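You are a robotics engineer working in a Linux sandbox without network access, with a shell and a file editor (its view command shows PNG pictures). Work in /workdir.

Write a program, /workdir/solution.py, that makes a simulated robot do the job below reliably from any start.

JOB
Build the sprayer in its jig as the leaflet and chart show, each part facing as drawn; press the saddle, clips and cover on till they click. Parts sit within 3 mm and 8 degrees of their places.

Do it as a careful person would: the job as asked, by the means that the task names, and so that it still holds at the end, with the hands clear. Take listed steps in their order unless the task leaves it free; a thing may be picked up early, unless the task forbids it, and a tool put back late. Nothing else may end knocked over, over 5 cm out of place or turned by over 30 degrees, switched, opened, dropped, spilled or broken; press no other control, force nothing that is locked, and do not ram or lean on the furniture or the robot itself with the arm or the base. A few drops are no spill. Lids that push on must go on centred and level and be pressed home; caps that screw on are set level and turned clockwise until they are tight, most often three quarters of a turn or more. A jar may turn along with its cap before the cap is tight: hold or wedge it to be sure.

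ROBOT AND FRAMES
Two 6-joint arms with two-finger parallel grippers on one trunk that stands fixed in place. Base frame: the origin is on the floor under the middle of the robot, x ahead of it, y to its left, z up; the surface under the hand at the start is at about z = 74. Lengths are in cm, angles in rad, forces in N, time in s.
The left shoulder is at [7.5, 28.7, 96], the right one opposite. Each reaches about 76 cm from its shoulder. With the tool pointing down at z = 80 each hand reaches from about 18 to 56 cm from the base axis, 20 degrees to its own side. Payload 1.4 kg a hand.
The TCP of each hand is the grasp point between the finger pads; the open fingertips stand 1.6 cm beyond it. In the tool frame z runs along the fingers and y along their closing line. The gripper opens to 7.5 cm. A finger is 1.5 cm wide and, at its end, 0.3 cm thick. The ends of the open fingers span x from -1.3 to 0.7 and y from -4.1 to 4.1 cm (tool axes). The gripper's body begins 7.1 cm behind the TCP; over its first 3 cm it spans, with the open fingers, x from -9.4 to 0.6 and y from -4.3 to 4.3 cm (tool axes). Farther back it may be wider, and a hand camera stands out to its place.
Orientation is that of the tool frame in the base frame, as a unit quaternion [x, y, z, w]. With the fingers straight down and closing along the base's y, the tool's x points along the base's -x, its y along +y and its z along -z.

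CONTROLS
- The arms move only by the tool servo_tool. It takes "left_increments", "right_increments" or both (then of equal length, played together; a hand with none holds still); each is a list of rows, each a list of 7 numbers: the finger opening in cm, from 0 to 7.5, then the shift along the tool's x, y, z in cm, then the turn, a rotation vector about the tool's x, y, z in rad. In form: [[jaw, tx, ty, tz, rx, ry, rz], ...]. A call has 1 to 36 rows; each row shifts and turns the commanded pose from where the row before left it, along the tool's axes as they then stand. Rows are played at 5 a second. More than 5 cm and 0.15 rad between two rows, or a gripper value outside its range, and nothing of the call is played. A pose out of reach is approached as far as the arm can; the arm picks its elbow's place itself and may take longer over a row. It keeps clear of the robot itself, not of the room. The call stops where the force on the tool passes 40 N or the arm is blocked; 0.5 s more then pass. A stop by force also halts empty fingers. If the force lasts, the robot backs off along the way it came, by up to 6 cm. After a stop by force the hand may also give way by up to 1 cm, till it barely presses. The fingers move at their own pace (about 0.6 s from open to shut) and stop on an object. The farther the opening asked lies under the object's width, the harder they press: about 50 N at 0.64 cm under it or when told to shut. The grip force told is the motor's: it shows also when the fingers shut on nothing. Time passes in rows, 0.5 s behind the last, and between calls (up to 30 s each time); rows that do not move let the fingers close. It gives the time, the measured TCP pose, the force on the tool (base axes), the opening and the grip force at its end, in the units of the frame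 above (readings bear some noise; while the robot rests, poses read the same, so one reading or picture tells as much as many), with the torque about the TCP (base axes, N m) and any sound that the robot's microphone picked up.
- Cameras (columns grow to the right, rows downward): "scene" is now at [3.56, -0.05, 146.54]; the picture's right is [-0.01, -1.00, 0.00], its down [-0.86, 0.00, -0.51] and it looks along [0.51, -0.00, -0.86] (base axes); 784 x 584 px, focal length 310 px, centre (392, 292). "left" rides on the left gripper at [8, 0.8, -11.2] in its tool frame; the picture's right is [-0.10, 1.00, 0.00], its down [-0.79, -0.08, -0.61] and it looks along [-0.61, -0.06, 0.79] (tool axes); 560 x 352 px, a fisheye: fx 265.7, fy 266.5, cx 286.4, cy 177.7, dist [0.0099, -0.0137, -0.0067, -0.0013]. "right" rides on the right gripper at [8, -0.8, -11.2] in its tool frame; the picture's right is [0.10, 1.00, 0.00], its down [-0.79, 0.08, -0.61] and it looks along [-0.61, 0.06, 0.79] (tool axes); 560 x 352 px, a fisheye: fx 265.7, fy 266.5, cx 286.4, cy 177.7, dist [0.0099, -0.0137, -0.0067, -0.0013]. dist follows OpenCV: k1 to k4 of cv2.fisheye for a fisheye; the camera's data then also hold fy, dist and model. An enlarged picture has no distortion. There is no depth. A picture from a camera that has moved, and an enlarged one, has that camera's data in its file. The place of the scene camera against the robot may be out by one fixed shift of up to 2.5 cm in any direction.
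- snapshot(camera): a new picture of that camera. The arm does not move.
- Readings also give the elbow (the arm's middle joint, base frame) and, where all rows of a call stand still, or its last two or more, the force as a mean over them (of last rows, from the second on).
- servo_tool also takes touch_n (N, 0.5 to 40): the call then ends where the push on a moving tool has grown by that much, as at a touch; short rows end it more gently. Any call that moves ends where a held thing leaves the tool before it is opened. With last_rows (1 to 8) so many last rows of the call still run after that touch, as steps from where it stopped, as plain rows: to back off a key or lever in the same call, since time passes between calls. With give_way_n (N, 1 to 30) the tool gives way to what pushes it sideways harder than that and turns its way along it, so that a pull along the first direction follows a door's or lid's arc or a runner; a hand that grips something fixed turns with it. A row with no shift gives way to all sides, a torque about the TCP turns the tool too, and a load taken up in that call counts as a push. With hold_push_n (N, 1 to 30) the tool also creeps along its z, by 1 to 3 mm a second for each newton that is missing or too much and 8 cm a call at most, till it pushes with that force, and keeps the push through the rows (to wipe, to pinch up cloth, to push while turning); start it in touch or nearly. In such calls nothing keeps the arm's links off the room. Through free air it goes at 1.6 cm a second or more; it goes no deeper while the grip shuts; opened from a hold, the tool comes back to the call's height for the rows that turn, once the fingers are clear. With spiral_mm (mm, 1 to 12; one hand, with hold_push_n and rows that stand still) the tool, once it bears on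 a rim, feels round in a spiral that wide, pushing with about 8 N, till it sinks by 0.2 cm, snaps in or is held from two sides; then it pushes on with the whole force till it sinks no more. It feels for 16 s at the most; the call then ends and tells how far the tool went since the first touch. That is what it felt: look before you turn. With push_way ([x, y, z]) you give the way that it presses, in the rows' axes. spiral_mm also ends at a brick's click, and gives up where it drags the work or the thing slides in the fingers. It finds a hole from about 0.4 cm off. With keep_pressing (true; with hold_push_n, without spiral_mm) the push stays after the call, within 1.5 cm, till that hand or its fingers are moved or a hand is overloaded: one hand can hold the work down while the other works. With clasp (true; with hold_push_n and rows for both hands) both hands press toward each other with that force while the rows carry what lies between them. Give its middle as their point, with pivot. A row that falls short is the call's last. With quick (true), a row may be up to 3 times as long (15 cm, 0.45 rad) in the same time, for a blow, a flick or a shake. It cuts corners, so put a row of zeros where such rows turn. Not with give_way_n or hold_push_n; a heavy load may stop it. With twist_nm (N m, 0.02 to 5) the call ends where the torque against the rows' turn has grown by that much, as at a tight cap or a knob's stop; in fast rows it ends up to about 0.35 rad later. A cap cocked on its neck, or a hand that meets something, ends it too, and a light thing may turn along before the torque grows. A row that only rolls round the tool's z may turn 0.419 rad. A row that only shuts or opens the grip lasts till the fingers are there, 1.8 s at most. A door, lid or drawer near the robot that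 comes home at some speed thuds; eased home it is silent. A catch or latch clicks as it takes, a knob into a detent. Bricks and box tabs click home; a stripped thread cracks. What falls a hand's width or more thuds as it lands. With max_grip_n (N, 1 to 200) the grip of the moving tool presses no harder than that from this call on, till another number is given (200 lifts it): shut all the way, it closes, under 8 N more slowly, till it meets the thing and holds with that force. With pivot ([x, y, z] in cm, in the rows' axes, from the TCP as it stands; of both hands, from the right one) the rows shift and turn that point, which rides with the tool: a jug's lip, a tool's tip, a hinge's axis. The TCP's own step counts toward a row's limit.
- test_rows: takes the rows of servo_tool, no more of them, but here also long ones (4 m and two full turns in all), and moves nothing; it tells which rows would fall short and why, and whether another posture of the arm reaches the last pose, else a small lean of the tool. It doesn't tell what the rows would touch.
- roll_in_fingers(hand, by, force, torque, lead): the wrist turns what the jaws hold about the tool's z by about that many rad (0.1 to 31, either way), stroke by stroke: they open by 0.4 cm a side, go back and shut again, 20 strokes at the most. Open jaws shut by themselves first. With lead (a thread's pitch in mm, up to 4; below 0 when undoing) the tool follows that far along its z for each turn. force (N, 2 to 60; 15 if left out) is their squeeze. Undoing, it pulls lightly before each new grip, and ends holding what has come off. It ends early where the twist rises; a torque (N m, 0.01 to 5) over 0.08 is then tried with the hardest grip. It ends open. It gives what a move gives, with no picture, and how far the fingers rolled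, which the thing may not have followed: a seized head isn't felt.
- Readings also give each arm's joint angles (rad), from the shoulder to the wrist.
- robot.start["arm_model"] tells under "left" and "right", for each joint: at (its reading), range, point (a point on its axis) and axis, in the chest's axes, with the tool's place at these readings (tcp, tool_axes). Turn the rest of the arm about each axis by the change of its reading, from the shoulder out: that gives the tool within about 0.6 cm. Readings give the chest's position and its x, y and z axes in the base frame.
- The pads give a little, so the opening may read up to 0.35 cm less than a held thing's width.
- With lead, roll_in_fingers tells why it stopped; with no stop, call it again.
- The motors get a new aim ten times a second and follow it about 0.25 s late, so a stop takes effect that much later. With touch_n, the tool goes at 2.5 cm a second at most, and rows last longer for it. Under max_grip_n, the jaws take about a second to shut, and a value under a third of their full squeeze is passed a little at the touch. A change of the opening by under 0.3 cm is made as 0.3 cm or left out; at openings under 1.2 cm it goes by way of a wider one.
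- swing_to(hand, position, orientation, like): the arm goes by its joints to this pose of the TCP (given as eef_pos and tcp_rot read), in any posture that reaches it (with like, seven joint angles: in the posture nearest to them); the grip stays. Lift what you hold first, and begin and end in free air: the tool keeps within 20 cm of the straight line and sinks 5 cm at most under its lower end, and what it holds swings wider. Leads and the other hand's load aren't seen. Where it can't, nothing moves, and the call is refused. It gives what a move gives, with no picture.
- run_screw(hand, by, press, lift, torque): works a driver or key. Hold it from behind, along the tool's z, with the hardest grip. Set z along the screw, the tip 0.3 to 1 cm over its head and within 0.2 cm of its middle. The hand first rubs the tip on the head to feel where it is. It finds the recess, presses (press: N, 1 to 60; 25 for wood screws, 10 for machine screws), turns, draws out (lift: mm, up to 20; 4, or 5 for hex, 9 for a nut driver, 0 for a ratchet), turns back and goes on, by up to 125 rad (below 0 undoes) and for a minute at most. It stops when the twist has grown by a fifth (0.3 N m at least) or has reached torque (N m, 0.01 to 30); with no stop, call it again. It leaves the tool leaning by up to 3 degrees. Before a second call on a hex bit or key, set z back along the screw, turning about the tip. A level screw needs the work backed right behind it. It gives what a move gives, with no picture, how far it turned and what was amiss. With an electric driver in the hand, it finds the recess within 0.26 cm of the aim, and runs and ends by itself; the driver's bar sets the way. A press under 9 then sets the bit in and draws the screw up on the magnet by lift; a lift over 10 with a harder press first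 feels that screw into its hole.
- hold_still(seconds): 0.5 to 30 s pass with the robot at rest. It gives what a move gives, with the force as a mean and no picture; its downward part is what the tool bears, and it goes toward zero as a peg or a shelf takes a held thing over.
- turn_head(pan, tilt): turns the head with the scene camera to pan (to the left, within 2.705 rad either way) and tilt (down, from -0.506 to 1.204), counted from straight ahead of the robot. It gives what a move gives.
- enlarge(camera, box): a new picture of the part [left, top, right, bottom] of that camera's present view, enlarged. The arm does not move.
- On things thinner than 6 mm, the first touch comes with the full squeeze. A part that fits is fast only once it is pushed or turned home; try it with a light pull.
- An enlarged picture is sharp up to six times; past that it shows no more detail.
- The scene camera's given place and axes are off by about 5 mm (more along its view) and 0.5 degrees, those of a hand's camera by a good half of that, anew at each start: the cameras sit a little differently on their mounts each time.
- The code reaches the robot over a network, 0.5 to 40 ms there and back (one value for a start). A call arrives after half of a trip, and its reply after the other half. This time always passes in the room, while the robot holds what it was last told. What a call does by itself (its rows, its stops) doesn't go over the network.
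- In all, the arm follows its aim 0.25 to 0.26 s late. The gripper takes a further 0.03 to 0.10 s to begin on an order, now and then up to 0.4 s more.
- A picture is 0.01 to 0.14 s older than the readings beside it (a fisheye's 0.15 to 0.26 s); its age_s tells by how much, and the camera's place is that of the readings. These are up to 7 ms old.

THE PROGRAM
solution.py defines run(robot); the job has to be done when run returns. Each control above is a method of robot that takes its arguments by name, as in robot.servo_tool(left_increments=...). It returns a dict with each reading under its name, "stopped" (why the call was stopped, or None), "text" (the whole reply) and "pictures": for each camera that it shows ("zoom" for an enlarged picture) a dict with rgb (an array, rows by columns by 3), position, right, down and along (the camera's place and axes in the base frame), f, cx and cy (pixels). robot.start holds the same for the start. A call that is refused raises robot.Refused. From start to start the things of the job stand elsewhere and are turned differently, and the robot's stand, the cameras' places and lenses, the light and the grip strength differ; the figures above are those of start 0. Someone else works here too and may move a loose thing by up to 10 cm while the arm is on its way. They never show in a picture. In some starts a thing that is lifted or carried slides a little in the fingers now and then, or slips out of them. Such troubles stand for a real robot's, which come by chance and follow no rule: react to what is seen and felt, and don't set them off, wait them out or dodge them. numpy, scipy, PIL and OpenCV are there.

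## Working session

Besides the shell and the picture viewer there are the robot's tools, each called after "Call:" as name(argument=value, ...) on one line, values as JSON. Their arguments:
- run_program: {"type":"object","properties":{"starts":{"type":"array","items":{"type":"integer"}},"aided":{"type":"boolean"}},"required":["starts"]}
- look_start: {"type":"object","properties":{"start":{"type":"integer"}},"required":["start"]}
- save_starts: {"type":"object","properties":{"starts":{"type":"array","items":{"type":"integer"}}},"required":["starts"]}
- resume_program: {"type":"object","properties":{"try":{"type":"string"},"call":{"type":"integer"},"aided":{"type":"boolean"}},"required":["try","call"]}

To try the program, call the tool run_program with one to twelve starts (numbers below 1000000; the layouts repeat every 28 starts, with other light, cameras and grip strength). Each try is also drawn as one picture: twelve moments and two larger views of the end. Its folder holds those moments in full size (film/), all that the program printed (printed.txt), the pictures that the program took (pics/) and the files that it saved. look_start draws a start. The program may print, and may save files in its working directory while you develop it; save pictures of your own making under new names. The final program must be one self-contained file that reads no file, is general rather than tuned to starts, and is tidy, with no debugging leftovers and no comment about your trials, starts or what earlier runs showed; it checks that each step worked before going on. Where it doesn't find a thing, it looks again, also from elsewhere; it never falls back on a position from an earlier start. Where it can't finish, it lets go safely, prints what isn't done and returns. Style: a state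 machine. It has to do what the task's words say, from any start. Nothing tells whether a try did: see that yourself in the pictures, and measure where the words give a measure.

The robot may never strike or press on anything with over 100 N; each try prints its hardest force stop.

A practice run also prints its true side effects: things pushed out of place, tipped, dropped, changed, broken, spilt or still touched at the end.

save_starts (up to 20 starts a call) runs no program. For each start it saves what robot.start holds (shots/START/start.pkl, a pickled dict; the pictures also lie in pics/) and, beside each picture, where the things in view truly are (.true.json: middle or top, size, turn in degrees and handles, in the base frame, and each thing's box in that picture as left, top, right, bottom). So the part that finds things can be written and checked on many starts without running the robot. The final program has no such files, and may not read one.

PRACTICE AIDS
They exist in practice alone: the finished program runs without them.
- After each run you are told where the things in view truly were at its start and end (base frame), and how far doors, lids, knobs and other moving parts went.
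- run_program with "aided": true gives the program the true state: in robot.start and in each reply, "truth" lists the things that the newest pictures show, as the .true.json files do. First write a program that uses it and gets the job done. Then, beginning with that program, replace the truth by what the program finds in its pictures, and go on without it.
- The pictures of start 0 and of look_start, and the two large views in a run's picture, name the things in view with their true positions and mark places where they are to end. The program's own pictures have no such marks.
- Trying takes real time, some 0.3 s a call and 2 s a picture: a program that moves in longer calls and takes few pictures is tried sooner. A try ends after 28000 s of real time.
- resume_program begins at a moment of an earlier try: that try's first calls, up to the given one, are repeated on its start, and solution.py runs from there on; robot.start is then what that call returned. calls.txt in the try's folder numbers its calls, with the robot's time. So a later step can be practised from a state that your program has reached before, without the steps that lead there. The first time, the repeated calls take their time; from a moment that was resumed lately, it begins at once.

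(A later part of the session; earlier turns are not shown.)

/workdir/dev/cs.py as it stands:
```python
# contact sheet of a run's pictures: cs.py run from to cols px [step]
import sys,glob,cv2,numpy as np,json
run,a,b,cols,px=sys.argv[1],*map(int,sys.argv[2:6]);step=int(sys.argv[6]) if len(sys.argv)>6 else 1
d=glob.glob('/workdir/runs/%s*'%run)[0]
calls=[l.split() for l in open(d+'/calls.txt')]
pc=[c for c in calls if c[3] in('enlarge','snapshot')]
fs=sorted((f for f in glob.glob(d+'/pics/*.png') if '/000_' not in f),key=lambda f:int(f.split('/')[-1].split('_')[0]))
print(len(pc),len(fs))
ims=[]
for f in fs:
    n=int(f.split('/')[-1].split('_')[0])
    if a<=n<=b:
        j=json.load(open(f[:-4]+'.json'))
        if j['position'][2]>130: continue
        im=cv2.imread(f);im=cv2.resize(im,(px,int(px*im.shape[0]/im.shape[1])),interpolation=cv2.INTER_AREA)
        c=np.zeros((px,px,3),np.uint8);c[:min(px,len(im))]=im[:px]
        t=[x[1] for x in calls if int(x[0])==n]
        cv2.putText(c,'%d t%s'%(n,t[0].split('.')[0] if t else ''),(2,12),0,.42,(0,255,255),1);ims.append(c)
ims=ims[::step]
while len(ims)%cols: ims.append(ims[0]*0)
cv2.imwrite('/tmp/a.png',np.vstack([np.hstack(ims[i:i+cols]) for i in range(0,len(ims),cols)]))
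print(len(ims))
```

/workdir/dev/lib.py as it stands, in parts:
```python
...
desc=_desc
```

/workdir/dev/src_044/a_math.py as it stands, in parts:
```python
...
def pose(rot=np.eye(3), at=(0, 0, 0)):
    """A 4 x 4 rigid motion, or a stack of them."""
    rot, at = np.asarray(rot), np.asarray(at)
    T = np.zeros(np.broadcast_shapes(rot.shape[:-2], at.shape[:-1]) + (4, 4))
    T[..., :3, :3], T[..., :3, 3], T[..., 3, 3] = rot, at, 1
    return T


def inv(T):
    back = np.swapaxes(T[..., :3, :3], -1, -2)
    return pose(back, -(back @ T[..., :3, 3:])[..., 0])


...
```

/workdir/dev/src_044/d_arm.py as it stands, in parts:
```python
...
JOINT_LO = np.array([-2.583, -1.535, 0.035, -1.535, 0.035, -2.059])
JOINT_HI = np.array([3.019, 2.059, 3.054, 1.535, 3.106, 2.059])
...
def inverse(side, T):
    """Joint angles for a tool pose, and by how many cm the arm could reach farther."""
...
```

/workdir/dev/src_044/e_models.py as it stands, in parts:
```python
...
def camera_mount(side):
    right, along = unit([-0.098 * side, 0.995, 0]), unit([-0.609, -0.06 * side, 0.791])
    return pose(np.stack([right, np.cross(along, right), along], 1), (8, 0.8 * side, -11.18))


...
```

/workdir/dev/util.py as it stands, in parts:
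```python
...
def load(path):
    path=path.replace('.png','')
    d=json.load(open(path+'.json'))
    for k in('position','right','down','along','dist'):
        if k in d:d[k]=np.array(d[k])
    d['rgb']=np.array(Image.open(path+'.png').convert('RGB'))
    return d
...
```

View /tmp/a.png

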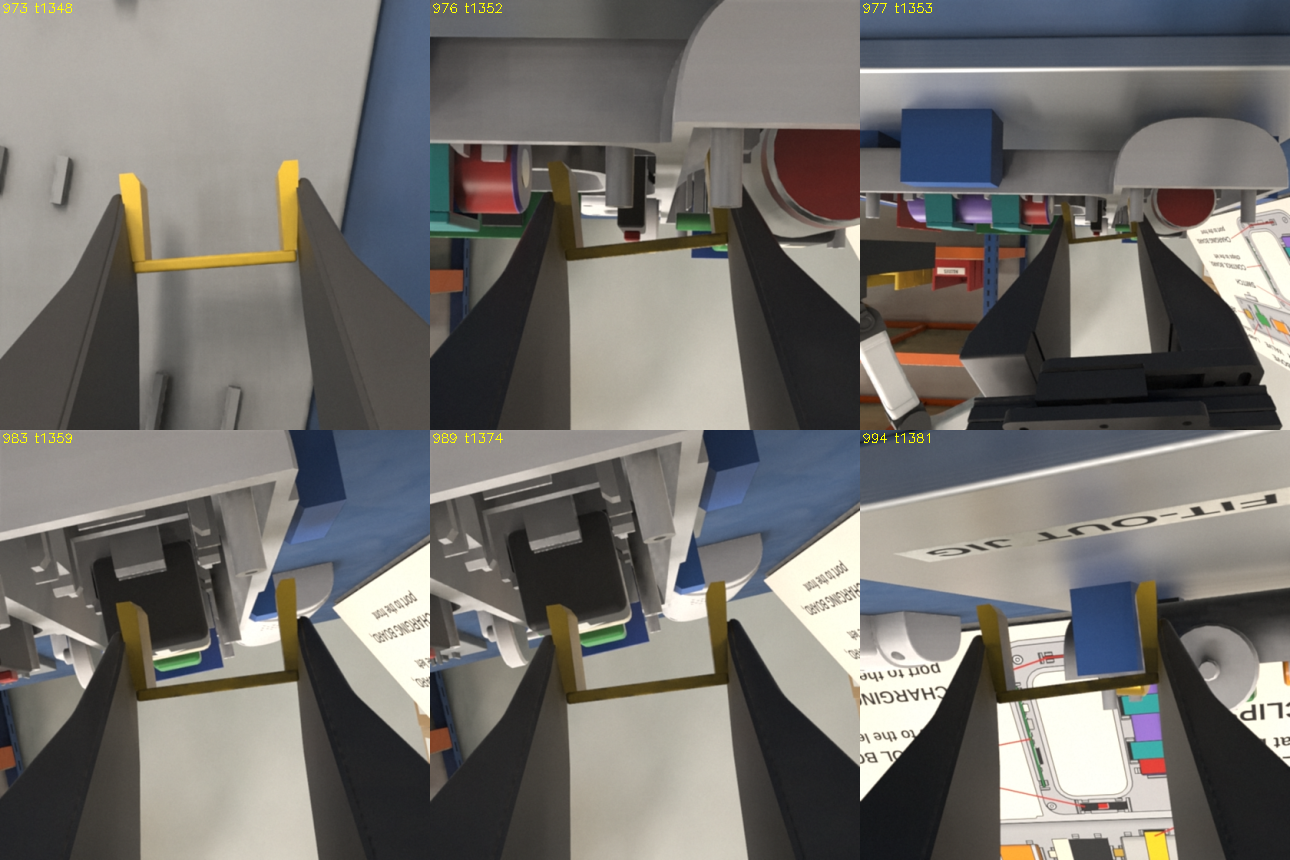

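```bash
cd /workdir; cat src/i_hand.py src/d_arm.py
```

```text
# ---------------------------------------------------------------- moving an arm and looking with its camera

# For each joint: its backlash, how far its friction lets it trail its command, and its stiffness in N cm.
PLAY = np.array([0.002, 0, 0, 0, 0.002, 0])
TRAIL = np.array([0.002, 0.0065, 0.005, 0.004, 0.004, 0.003])
STIFFNESS = np.array([8000, 8000, 8000, 1000, 1000, 1000])
LEANS = np.array([moved(pose(), np.r_[0, 0, 0, angle * DEG * unit(axis)], 0.8 * EZ)
                  for angle in range(8) for axis in itertools.product((0, -1, 1), repeat=3) if any(axis)])


class Stopped(Exception):
    """A move did not run to its end."""


class Arm:
    """One arm. Its poses are corrected by the calibration, and near the work by a bias that the camera measures."""

    def __init__(self, robot, name):
        self.robot, self.name, self.side = robot, name, SIDES[name]
        self.offsets, self.mount, self.bias = np.zeros(6), camera_mount(self.side), pose()
        lens = robot.start['pictures'][name]
        self.lens = lens['f'], np.array([lens['cx'], lens['cy']]), np.array(lens['rgb'].shape[1::-1])
        self.links = None
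        self.read(robot.start)
        self.command = self.motors
        self.jaw, self.parked, self.clicks = WIDE_OPEN, False, 0

    def read(self, reply):
        """Takes the joint angles, refined by the finer reading of the tool's place."""
        angles = np.delete(reply[self.name + '_joint angles'], 2)
        place = np.array(reply[self.name + '_eef_pos'])
        J = jacobian(self.side, angles, place)[:3]
        miss = place - forward(self.side, angles)[:3, 3]
        self.motors = angles + J.T @ np.linalg.solve(J @ J.T + 200 * np.eye(3), miss)
        self.links = self.motors if self.links is None else np.clip(self.links, self.motors - PLAY, self.motors + PLAY)
        self.gap, self.force = reply[self.name + '_finger_gap'], np.array(reply[self.name + '_contact_force'])

    @property
    def joints(self):
        return self.links + sag(self.side, self.links) + self.offsets

    @property
    def T(self):
        return self.bias @ forward(self.side, self.joints)

    def send(self, rows, **options):
        for first in range(0, len(rows), 36):
            reply = self.robot.servo_tool(**{self.name + '_increments': rows[first:first + 36]}, **options)
            self.read(reply)
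            self.clicks += len(re.findall('snap|click', str(reply.get('heard'))))
            note_reply(reply)  #dev
            if reply['stopped'] or 'out of reach' in reply['text']:
                self.command = self.motors
                raise Stopped(reply['stopped'])

    def resume(self):
        """After a stop, lets the arm and the fingers come to rest."""
        self.send([[self.jaw] + [0.0] * 6] * 4)
        self.command = self.motors

    def play(self, commands, pace, rest=1):
        """Commands the motors through these angles, easing in and out, at up to pace cm a row."""
        commands = np.vstack([self.command, np.clip(commands, JOINT_LO + 0.03, JOINT_HI - 0.03)])
        tools = forward(self.side, commands)
        cost = [max(norm(step[:3, 3]) / pace, norm(rotvec(step)) / min(0.12, 0.06 * pace), 1e-6)
                for step in inv(tools[:-1]) @ tools[1:]]
        marks, count = np.r_[0, np.cumsum(cost)], math.ceil(sum(cost))
        speeds = np.r_[0.3, 0.7, np.ones(count - 2), 0.7, 0.3] if count > 1 else np.ones(1)
        times = np.r_[0, np.cumsum(speeds)] * marks[-1] / speeds.sum()
        tools = forward(self.side, np.stack([np.interp(times, marks, angles) for angles in commands.T], 1))
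        rows = [[self.jaw, *step[:3, 3].tolist(), *rotvec(step).tolist()] for step in inv(tools[:-1]) @ tools[1:]]
        self.command, self.parked = commands[-1], False
        self.send(rows + [[self.jaw] + [0.0] * 6] * rest)

    def follow(self, waypoints, pace, learn=0.0):
        """Moves the joints through these angles; each first takes up its backlash and its friction.

        In free air, a share of what they miss is learnt as an error in where their command is believed to be.
        """
        lead = self.motors - self.links + np.clip(self.command - self.motors, -TRAIL, TRAIL)
        commands, last = [], self.links
        for links in waypoints - self.offsets - sag(self.side, waypoints - self.offsets):
            lead = np.where(np.abs(links - last) > 2e-4, np.sign(links - last) * (TRAIL + 0.8 * PLAY), lead)
            commands += [last + lead] * (not commands) + [links + lead]
            last = links
        self.play(commands, pace)
        self.command = self.command - learn * np.clip(last - self.links, -0.008, 0.008)

    def attainable(self, goal):
        """The goal, leaned about the fingertips as little as it takes for the arm to reach it."""
        tools = goal @ LEANS
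        return tools[reachable(self.side, inv(self.bias) @ tools).argmax()]

    def relax(self):
        """Takes back whatever push the command still has."""
        self.play([self.motors + np.clip(self.command - self.motors, -TRAIL, TRAIL)], 1.0, 0)

    def line(self, goal, pace=1.2, learn=0.0):
        """Moves the tool in a straight line."""
        start, goal = self.T, self.attainable(goal)
        tools = np.array([blend(start, goal, f) for f in np.linspace(0, 1, 2 + int(norm((goal - start)[:3, 3])))[1:]])
        self.follow(inverse(self.side, inv(self.bias) @ tools)[0], pace, learn)

    def wrist_turn(self, shift, yaw=0.0):
        """The turn of the last three joints that shifts the tool over the table and turns it about the vertical."""
        J = jacobian(self.side, self.joints, self.T[:3, 3])[[0, 1, 5], 3:] * [[1], [1], [8]]
        return np.r_[0, 0, 0, np.linalg.solve(J.T @ J + 2 * np.eye(3), J.T @ [shift[0], shift[1], 8 * yaw])]

    def steer(self, goal, within, learn=0.0):
        """Turns the wrist till the tool is over the goal, unless it is already; tells whether it was."""
        error = twist_between(self.T, goal, self.T[:3, 3])
        there = norm(error[:2]) < within and abs(error[5]) < within / 6
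        if not there:
            self.follow((self.joints + self.wrist_turn(error, error[5]))[None], 1.0, learn)
        return there

    def settle(self, goal, within=0.05, height=0.15):
        """Corrects the tool's place till it is at the goal; the last bit is left to the wrist."""
        goal = self.attainable(goal)
        for _ in range(5):
            error = twist_between(self.T, goal, goal[:3, 3])
            if abs(error[2]) > height or norm(error[:2]) > 0.35 or norm(error[3:5]) > 0.025:
                self.line(goal, learn=0.4)
            elif self.steer(goal, within, 0.6):
                return

    def reach(self, goal, within=0.05, height=0.15):
        self.line(goal)
        self.settle(goal, within, height)

    def travel(self, goal, relief, load=np.zeros((0, 3)), clearance=2.0):
        """Swings to a pose by the joints, lifting the hand and its load over what stands in the way."""
        self.bias = pose()
        goal = self.attainable(goal)
        if not len(load):
            self.command = self.motors + np.clip(self.command - self.motors, -TRAIL, TRAIL)
        fingers = [finger_cloud(gap, 0, FINGER_CORNERS) for gap in (self.gap, self.jaw)]
        cloud = np.vstack([BODY_POINTS[self.side], *fingers, load])
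        share = np.linspace(0, 1, 61)[:, None]
        direct = forward(self.side, self.joints + share * (inverse(self.side, goal)[0] - self.joints))
        inward = unit((shoulder(self.side) - direct[:, :3, 3]) * (1, 1, 0)) * np.sin(np.pi * share)
        routes = []
        for pull in (0, 5, 10, 15):
            tools = shifted(direct, pull * inward)
            lift = np.maximum(0, relief.sunk(apply(tools, cloud), 1.2) + clearance)
            routes.append((lift.max() + 0.2 * pull, tools, lift))
        _, tools, lift = min(routes, key=lambda route: route[0])
        height = np.pad(tools[:, 2, 3] + lift, 1, 'edge')
        height = np.max([height[:-2], height[1:-1], height[2:]], 0)
        tools[:, 2, 3] = np.minimum(np.maximum.accumulate(height), np.maximum.accumulate(height[::-1])[::-1])
        self.follow(inverse(self.side, np.concatenate([tools, [goal]]))[0], 3.0 if len(load) else 4.2, 0.3)
        if norm((self.T - goal)[:3, 3]) > 1.0:
            note('TRAVEL MISS', (self.T - goal)[:3, 3])  #dev
            self.resume()

    def park(self, relief):
        """Moves the hand out of the other's way and out of the scene camera's view."""
        if not self.parked:
            self.travel(pose(DOWN, (24, 58 * self.side, 100)), relief, clearance=4.0)
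            self.parked = True

    def set_jaw(self, opening, force=None):
        self.jaw = float(np.clip(opening, 0, WIDE_OPEN))
        self.send([[self.jaw] + [0.0] * 6] * 3, **({'max_grip_n': force} if force else {}))

    def push(self, force, point, pace=0.8):
        """Sets the command as far beyond the present one as it takes to press on a point with this force."""
        torques = jacobian(self.side, self.joints, point)[:3].T @ force
        self.play(self.command + np.linspace(0, 1, 5)[1:, None] * torques / STIFFNESS, pace, 2)

    def press(self, point, force):
        """Presses down on a point with this force; tells whether something clicked.

        The soft joints leave the tool so far behind its command that the robot may call the arm blocked.
        """
        touching, self.clicks = self.command, 0
        try:
            self.push(-force * EZ, point, min(force / 4, 4.5))
            note('push', force, (self.T[:3, 3] - point), self.force, self.clicks)  #dev
            self.play([touching], 1.5)
        except Stopped:
            self.resume()
            self.play([touching], 1.5)
        return self.clicks > 0

    def correct(self, change, view):
        """Takes it that the hand, and the view that it has just taken, truly lie changed by so much."""
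        self.bias, view.T = change @ self.bias, change @ view.T
        view.others[-1] = self.hand()

    def hand(self):
        return hand_solid(max(self.gap, 0)), self.T

    def camera(self):
        return self.T @ self.mount

    def look(self, point, radius, others):
        """An enlarged view of what lies within a radius of a point, with the things known to be in it."""
        to = apply(inv(self.camera()), point)
        f, centre, size = self.lens
        half = np.array([f * min(0.62, math.atan(radius / norm(to))), 10])
        centre = np.clip(centre + f * angle_between(to, EZ) * unit(to[:2]), half, size - half)
        box = np.rint(np.r_[centre - half, centre + half]).astype(int).tolist()
        view = View.of(self.robot.enlarge(camera=self.name, box=box)['pictures']['zoom'])
        view.T, view.others = self.camera(), others + [self.hand()]
        return view


# ---------------------------------------------------------------- calibration

Glimpse = namedtuple('Glimpse', 'arm links whiten camera')


class Calibration:
    """Finds the joints' offsets, the cameras' mounts and the jig's place from views of the jig and the fingers."""
    POSTURES = [(15, 0, 0, 12), (5, 0, 55, 11), (20, 0, -60, 10), (35, 0, 10, 8), (0, 18, -35, 8), (25, -15, 85, 8),
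                (30, 15, -90, 8), (-10, -15, 15, 8), (25, 0, 35, 9), (25, 0, -30, 9), (40, 0, 60, 9), (40, 0, -60, 9)]
    JIG_SCALE = 0.993
    DOUBT = np.r_[np.tile(np.repeat([0.035, 0.25, 0.006], [6, 3, 3]), 2), 2.0, 2.0, 0.015]

    def __init__(self, arms, bench):
        self.arms, self.bench, self.first_guess = arms, bench, bench.jig
        self.jig_views, self.finger_views = [], []
        self.unknowns = np.zeros(len(self.DOUBT))

    def viewpoints(self, arm):
        """Poses over the jig, turned many ways, from which the hand's camera looks at it."""
        for tilt, roll, yaw, height in self.POSTURES:
            middle = self.bench.jig[:3, 3]
            heading = math.atan2(*(middle - shoulder(arm.side))[1::-1])
            rot = rz(heading) @ ry(-tilt * DEG) @ rx(arm.side * roll * DEG) @ rz(arm.side * yaw * DEG) @ DOWN
            camera = pose(rot, height * EZ) @ camera_mount(arm.side)
            aim = camera[:3, 3] - camera[:3, 2] * camera[2, 3] / camera[2, 2]
            T = pose(rot, middle - 0.7 * aim + height * EZ)
            q, slack = inverse(arm.side, T)
            if slack > 1.5 and np.minimum(q - JOINT_LO, JOINT_HI - q).min() > 0.12:
                yield T

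    def observe(self, arm):
        """Measures the jig and the fingers from where the arm stands; tells whether the jig was found."""
        jig = self.bench.jig
        view = arm.look(jig[:3, 3], 15, [(TABLE, pose()), (JIG, jig)])
        hand, view.others = view.others[2], [view.others[0], view.others[2]]
        small, tcp = view.cut(np.zeros(2), view.size, 0.5), arm.T[:3, 3]
        fit = fit_pose(JIG, jig, [small], spread(2.5, 0.08), reach=1.5, pivot=tcp, search=3.5, most=400)
        for reach, picture in ((0.6, small), (0.2, view)):
            fit = fit_pose(JIG, fit.T, [picture], spread(2.5, 0.08), reach=reach, pivot=tcp)
        if fit.score < 0.45:
            return False
        links, camera = arm.joints - arm.offsets, inv(fit.T) @ view.T
        camera[:3, 3] *= self.JIG_SCALE
        self.jig_views.append(Glimpse(arm, links, self.whitener(fit, 0.05, 0.002), camera))
        view.others = [(TABLE, pose()), (JIG, fit.T)]
        fit = fit_pose(*hand, [view], spread(0.4, 0.02), reach=0.25, pivot=tcp, search=0.6)
        if fit.score > 0.5 and fit.count > 20:
            self.finger_views.append(Glimpse(arm, links, self.whitener(fit, 0.1, 0.03), inv(fit.T) @ view.T))
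        self.solve()
        return True

    @staticmethod
    def whitener(fit, shift, rot):
        return np.linalg.inv(np.linalg.cholesky(np.linalg.inv(fit.info) + np.linalg.inv(spread(shift, rot))))

    def adopt(self, unknowns):
        for arm, own in zip(self.arms.values(), unknowns[:24].reshape(2, 12)):
            arm.offsets, arm.mount = own[:6], camera_mount(arm.side) @ pose(turn(own[9:]), own[6:9])
        self.bench.jig = moved(self.first_guess, np.r_[unknowns[24:26], 0, 0, 0, unknowns[26]], self.first_guess[:3, 3])

    def misfits(self, unknowns):
        self.adopt(unknowns)
        rows = []
        for views in (self.jig_views, self.finger_views):
            for arm, links, whiten, camera in views:
                tool = forward(arm.side, links + arm.offsets)
                seen = (self.bench.jig if views is self.jig_views else tool) @ camera
                rows.append(whiten @ twist_between(tool @ arm.mount, seen, tool[:3, 3]))
        return np.array(rows)

    def solve(self):
        weights = 1.0
        for _ in range(3):
            misfits = self.misfits(self.unknowns)
            slopes = np.stack([((self.misfits(self.unknowns + 0.01 * step) - misfits) * weights).ravel() / 0.01
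                               for step in np.diag(self.DOUBT)], 1)
            change = np.linalg.solve(slopes.T @ slopes + np.eye(len(self.DOUBT)),
                                     -slopes.T @ (misfits * weights).ravel() - self.unknowns / self.DOUBT)
            self.unknowns = self.unknowns + change * self.DOUBT
            weights = 1 / np.sqrt(1 + (self.misfits(self.unknowns) ** 2).sum(1, keepdims=True) / 25)
# ---------------------------------------------------------------- arm kinematics

SIDES = {'left': 1, 'right': -1}
DOWN = np.diag([-1.0, 1.0, -1.0])
JOINT_LO = np.array([-2.583, -1.535, 0.035, -1.535, 0.035, -2.059])
JOINT_HI = np.array([3.019, 2.059, 3.054, 1.535, 3.106, 2.059])
UPPER_ARM, FOREARM, CRANK = 26.4, math.hypot(24.5, 6), math.atan2(6, 24.5)
LEAST_BEND = 0.12
WRIST_TO_TCP = np.array([-4.4, 0, -16.63])


def shoulder(side):
    return np.array([6, 30 * side, 96.0])


def chain(side, q):
    """The tool's pose, and a point on and the direction of each joint's axis."""
    q = np.asarray(q)
    rot = rz(-side * q[..., 0])
    points = [shoulder(side) + 0 * rot[..., 0], shoulder(side) + 2 * rot[..., 0]]
    axes = [-side * rot[..., 2]] + [rot[..., 1]] * 3
    for angle, link in ((q[..., 1], (0, 0, UPPER_ARM)), (q[..., 2] - np.pi / 2, (24.5, 0, 6)),
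                        (q[..., 3] - np.pi / 2, (0, 0, -7.4))):
        rot = rot @ ry(angle)
        points.append(points[-1] + rot @ link)
    axes.append(side * rot[..., 0])
    rot = rot @ rx(side * (q[..., 4] - np.pi / 2)) @ rz(side * q[..., 5])
    T = pose(rot @ DOWN, points[-1] + rot @ WRIST_TO_TCP)
    return T, np.stack(points + points[-1:], -2), np.stack(axes + [side * rot[..., 2]], -2)


def forward(side, q):
    return chain(side, q)[0]


def jacobian(side, q, point):
    """The twist about a point that each joint gives the tool."""
    _, points, axes = chain(side, q)
    return np.r_[np.cross(axes, point - points).T, axes.T]


def inverse(side, T):
    """Joint angles for a tool pose, and by how many cm the arm could reach farther."""
    rot = T[..., :3, :3] @ DOWN
    x, y, z = np.moveaxis(T[..., :3, 3] - rot @ WRIST_TO_TCP - shoulder(side), -1, 0)
    heading = np.arctan2(y, x)
    local = rz(-heading) @ rot
    pitch = np.arctan2(local[..., 0, 2], local[..., 2, 2])
    out, up = np.hypot(x, y) - 2 + 7.4 * np.sin(pitch), z + 7.4 * np.cos(pitch)
    span = np.hypot(out, up)
    bend = np.arccos(np.clip((span ** 2 - UPPER_ARM ** 2 - FOREARM ** 2) / (2 * UPPER_ARM * FOREARM),
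                             -1, math.cos(LEAST_BEND)))
    lean = np.arctan2(out, up) - np.arctan2(FOREARM * np.sin(bend), UPPER_ARM + FOREARM * np.cos(bend))
    q = np.stack([-side * heading, lean, bend + CRANK, pitch + np.pi - lean - bend - CRANK,
                  np.pi / 2 - side * np.arcsin(np.clip(local[..., 1, 2], -1, 1)),
                  side * np.arctan2(local[..., 1, 0], local[..., 1, 1])], -1)
    return q, UPPER_ARM + FOREARM - span


def sag(side, q):
    """By how much the links hang under the motors' angles; it is the shoulder that gives under the arm's weight."""
    lever = np.linalg.norm((apply(forward(side, q), (-3, 0, -12)) - shoulder(side))[..., :2], axis=-1)
    return np.multiply.outer(lever - 40, (0, 2.3e-4, 0, 0, 0, 0))


def reachable(side, T):
    q, slack = inverse(side, T)
    return (slack > 0.8) & (np.minimum(q - JOINT_LO, JOINT_HI - q).min(-1) > 0.035)
```

```bash
cd /workdir/dev; cat > pq.py <<'EOF'
# poses and joints at a run's pictures
from lib import *
import sys
run,a,b=sys.argv[1],int(sys.argv[2]),int(sys.argv[3])
d=glob.glob('/workdir/runs/%s*'%run)[0]
calls=[l.split() for l in open(d+'/calls.txt')]
pc=[c for c in calls if c[3] in('enlarge','snapshot')]
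fs=sorted((f for f in glob.glob(d+'/pics/*.json') if '/000_' not in f and 'true' not in f),key=lambda f:int(f.split('/')[-1].split('_')[0]))
for c,f in zip(pc,fs):
    n=int(f.split('/')[-1].split('_')[0]);j=json.load(open(f))
    if a<=n<=b and j['position'][2]<130:
        # enlarged views are turned toward the box: recover the mount by trying both sides
        C=pose(np.array([j['right'],j['down'],j['along']]).T,j['position'])
        out=[]
        for side in(1,-1):
            T=C@inv(camera_mount(side));q,s=inverse(side,T)
            if s>-1: out.append('%s %s q=%s'%('LR'[side<0],desc(side,T),q.round(2)))
        print(n,'call',c[0],c[1],' | '.join(out))
EOF
python3 pq.py 045_start124 960 1025; python3 -c "
from lib import *
print(JOINT_LO,JOINT_HI)"; grep -n "def camera_mount" -A10 ../src/*.py | head -30
```

```text
960 call 908 1254.8 L [50.74 13.52 85.55] t11 az-27 r11 sl9.6 q=[ 0.44  0.65  1.48  0.81  1.56 -1.77]
962 call 910 1258.9 L [46.34 31.25 80.98] t34 az95 r5 sl8.2 q=[ 0.27  0.93  1.38  1.06  2.12 -1.01]
965 call 912 1261.1 L [45.98 33.17 77.70] t35 az95 r4 sl9.1 q=[ 0.23  0.98  1.45  0.93  2.15 -1.05]
973 call 920 1271.2 L [45.99 34.40 78.89] t35 az95 r5 sl9.5 q=[ 0.21  0.94  1.48  0.92  2.16 -1.08]
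976 call 923 1277.0 L [59.56 14.49 80.73] t53 az-88 r2 sl1.2 q=[ 0.09  1.25  0.67  1.06  0.65 -1.41]
977 call 924 1277.2 L [59.56 14.49 80.73] t53 az-88 r2 sl1.2 q=[ 0.09  1.25  0.67  1.06  0.65 -1.41]
983 call 930 1288.5 L [64.35 13.99 82.38] t56 az-79 r15 sl1.0 q=[ 0.09  1.26  0.63  0.86  0.66 -1.4 ]
989 call 936 1297.6 L [64.26 13.73 82.85] t57 az-80 r15 sl1.0 q=[ 0.09  1.25  0.64  0.85  0.62 -1.42]
994 call 941 1306.8 L [47.46 -2.22 80.47] t61 az-18 r1 sl19.0 q=[ 0.76  0.71  2.01 -0.6   1.96  0.26] | R [47.47 -2.20 80.47] t61 az-18 r8 sl15.6 q=[ 0.81  0.74  1.84 -0.11  2.48  0.95]
1001 call 948 1316.0 L [43.02 -1.14 81.72] t59 az-16 r1 sl21.7 q=[ 0.83  0.57  2.15 -0.52  2.04  0.3 ] | R [43.03 -1.11 81.72] t59 az-16 r10 sl17.2 q=[0.89 0.63 1.92 0.02 2.48 1.1 ]
1003 call 950 1320.3 L [48.55 1.64 84.21] t26 az-90 r7 sl5.5 q=[ 0.54  0.85  1.18  0.87  1.19 -1.25]
1005 call 952 1322.5 L [48.56 0.25 80.55] t26 az-91 r6 sl5.5 q=[ 0.56  0.93  1.17  0.79  1.18 -1.24]
1018 call 964 1337.5 L [48.47 -0.89 81.29] t27 az-93 r6 sl4.9 q=[ 0.58  0.94  1.12  0.83  1.17 -1.22]
1020 call 966 1342.3 L [59.73 12.90 83.84] t28 az-4 r1 sl3.3 q=[0.32 0.99 0.95 0.72 1.69 0.28]
1021 call 967 1342.4 L [59.72 12.91 83.84] t28 az-3 r1 sl3.3 q=[0.32 0.99 0.96 0.72 1.69 0.28]
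1025 call 971 1346.8 L [60.40 12.53 82.39] t28 az-4 r1 sl2.8 q=[0.32 1.05 0.9  0.71 1.69 0.27]
[-2.583 -1.535  0.035 -1.535  0.035 -2.059] [3.019 2.059 3.054 1.535 3.106 2.059]
../src/e_models.py:352:def camera_mount(side):
../src/e_models.py-353-    right, along = unit([-0.098 * side, 0.995, 0]), unit([-0.609, -0.06 * side, 0.791])
../src/e_models.py-354-    return pose(np.stack([right, np.cross(along, right), along], 1), (8, 0.8 * side, -11.18))
../src/e_models.py-355-
../src/e_models.py-356-
../src/e_models.py-357-def finger_points():
../src/e_models.py-358-    """Points over the front part of one finger: x, y from the jaw line, z, and y as a share of its thickness."""
../src/e_models.py-359-    points = []
../src/e_models.py-360-    for z in np.r_[np.arange(1.6, 0, -0.15), np.arange(0, -4.6, -0.35)]:
../src/e_models.py-361-        back, front, outer = finger_at(z, 1) - 0.03, finger_at(z, 2) + 0.04, finger_at(z, 4) + 0.04
../src/e_models.py-362-        across = np.linspace(back, front, 2 + int((front - back) / (0.15 if z > 1.5 else 0.45 if z > -1 else 0.9)))
```

```bash
cd /workdir/dev; sed -n 918,942p ../runs/045_start124/calls.txt | tr '\n' ';'; ls ../runs/045_start132/pics | sed 's/_.*//' | sort -n | tail -1; python3 cs.py 045_start132 1080 1500 10 128
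```

```text
918 1269.3 s servo_tool;919 1271.2 s servo_tool;920 1271.2 s enlarge;921 1275.6 s servo_tool;922 1276.9 s servo_tool;923 1277.0 s enlarge;924 1277.2 s enlarge;925 1280.8 s servo_tool;926 1282.9 s servo_tool;927 1284.8 s servo_tool;928 1286.8 s servo_tool;929 1288.5 s servo_tool;930 1288.5 s enlarge;931 1290.6 s servo_tool;932 1292.6 s servo_tool;933 1294.5 s servo_tool;934 1296.0 s servo_tool;935 1297.5 s servo_tool;936 1297.6 s enlarge;937 1299.3 s servo_tool;938 1301.2 s servo_tool;939 1305.5 s servo_tool;940 1306.8 s servo_tool;941 1306.8 s enlarge;942 1308.5 s servo_tool;1448
374 374
90
```

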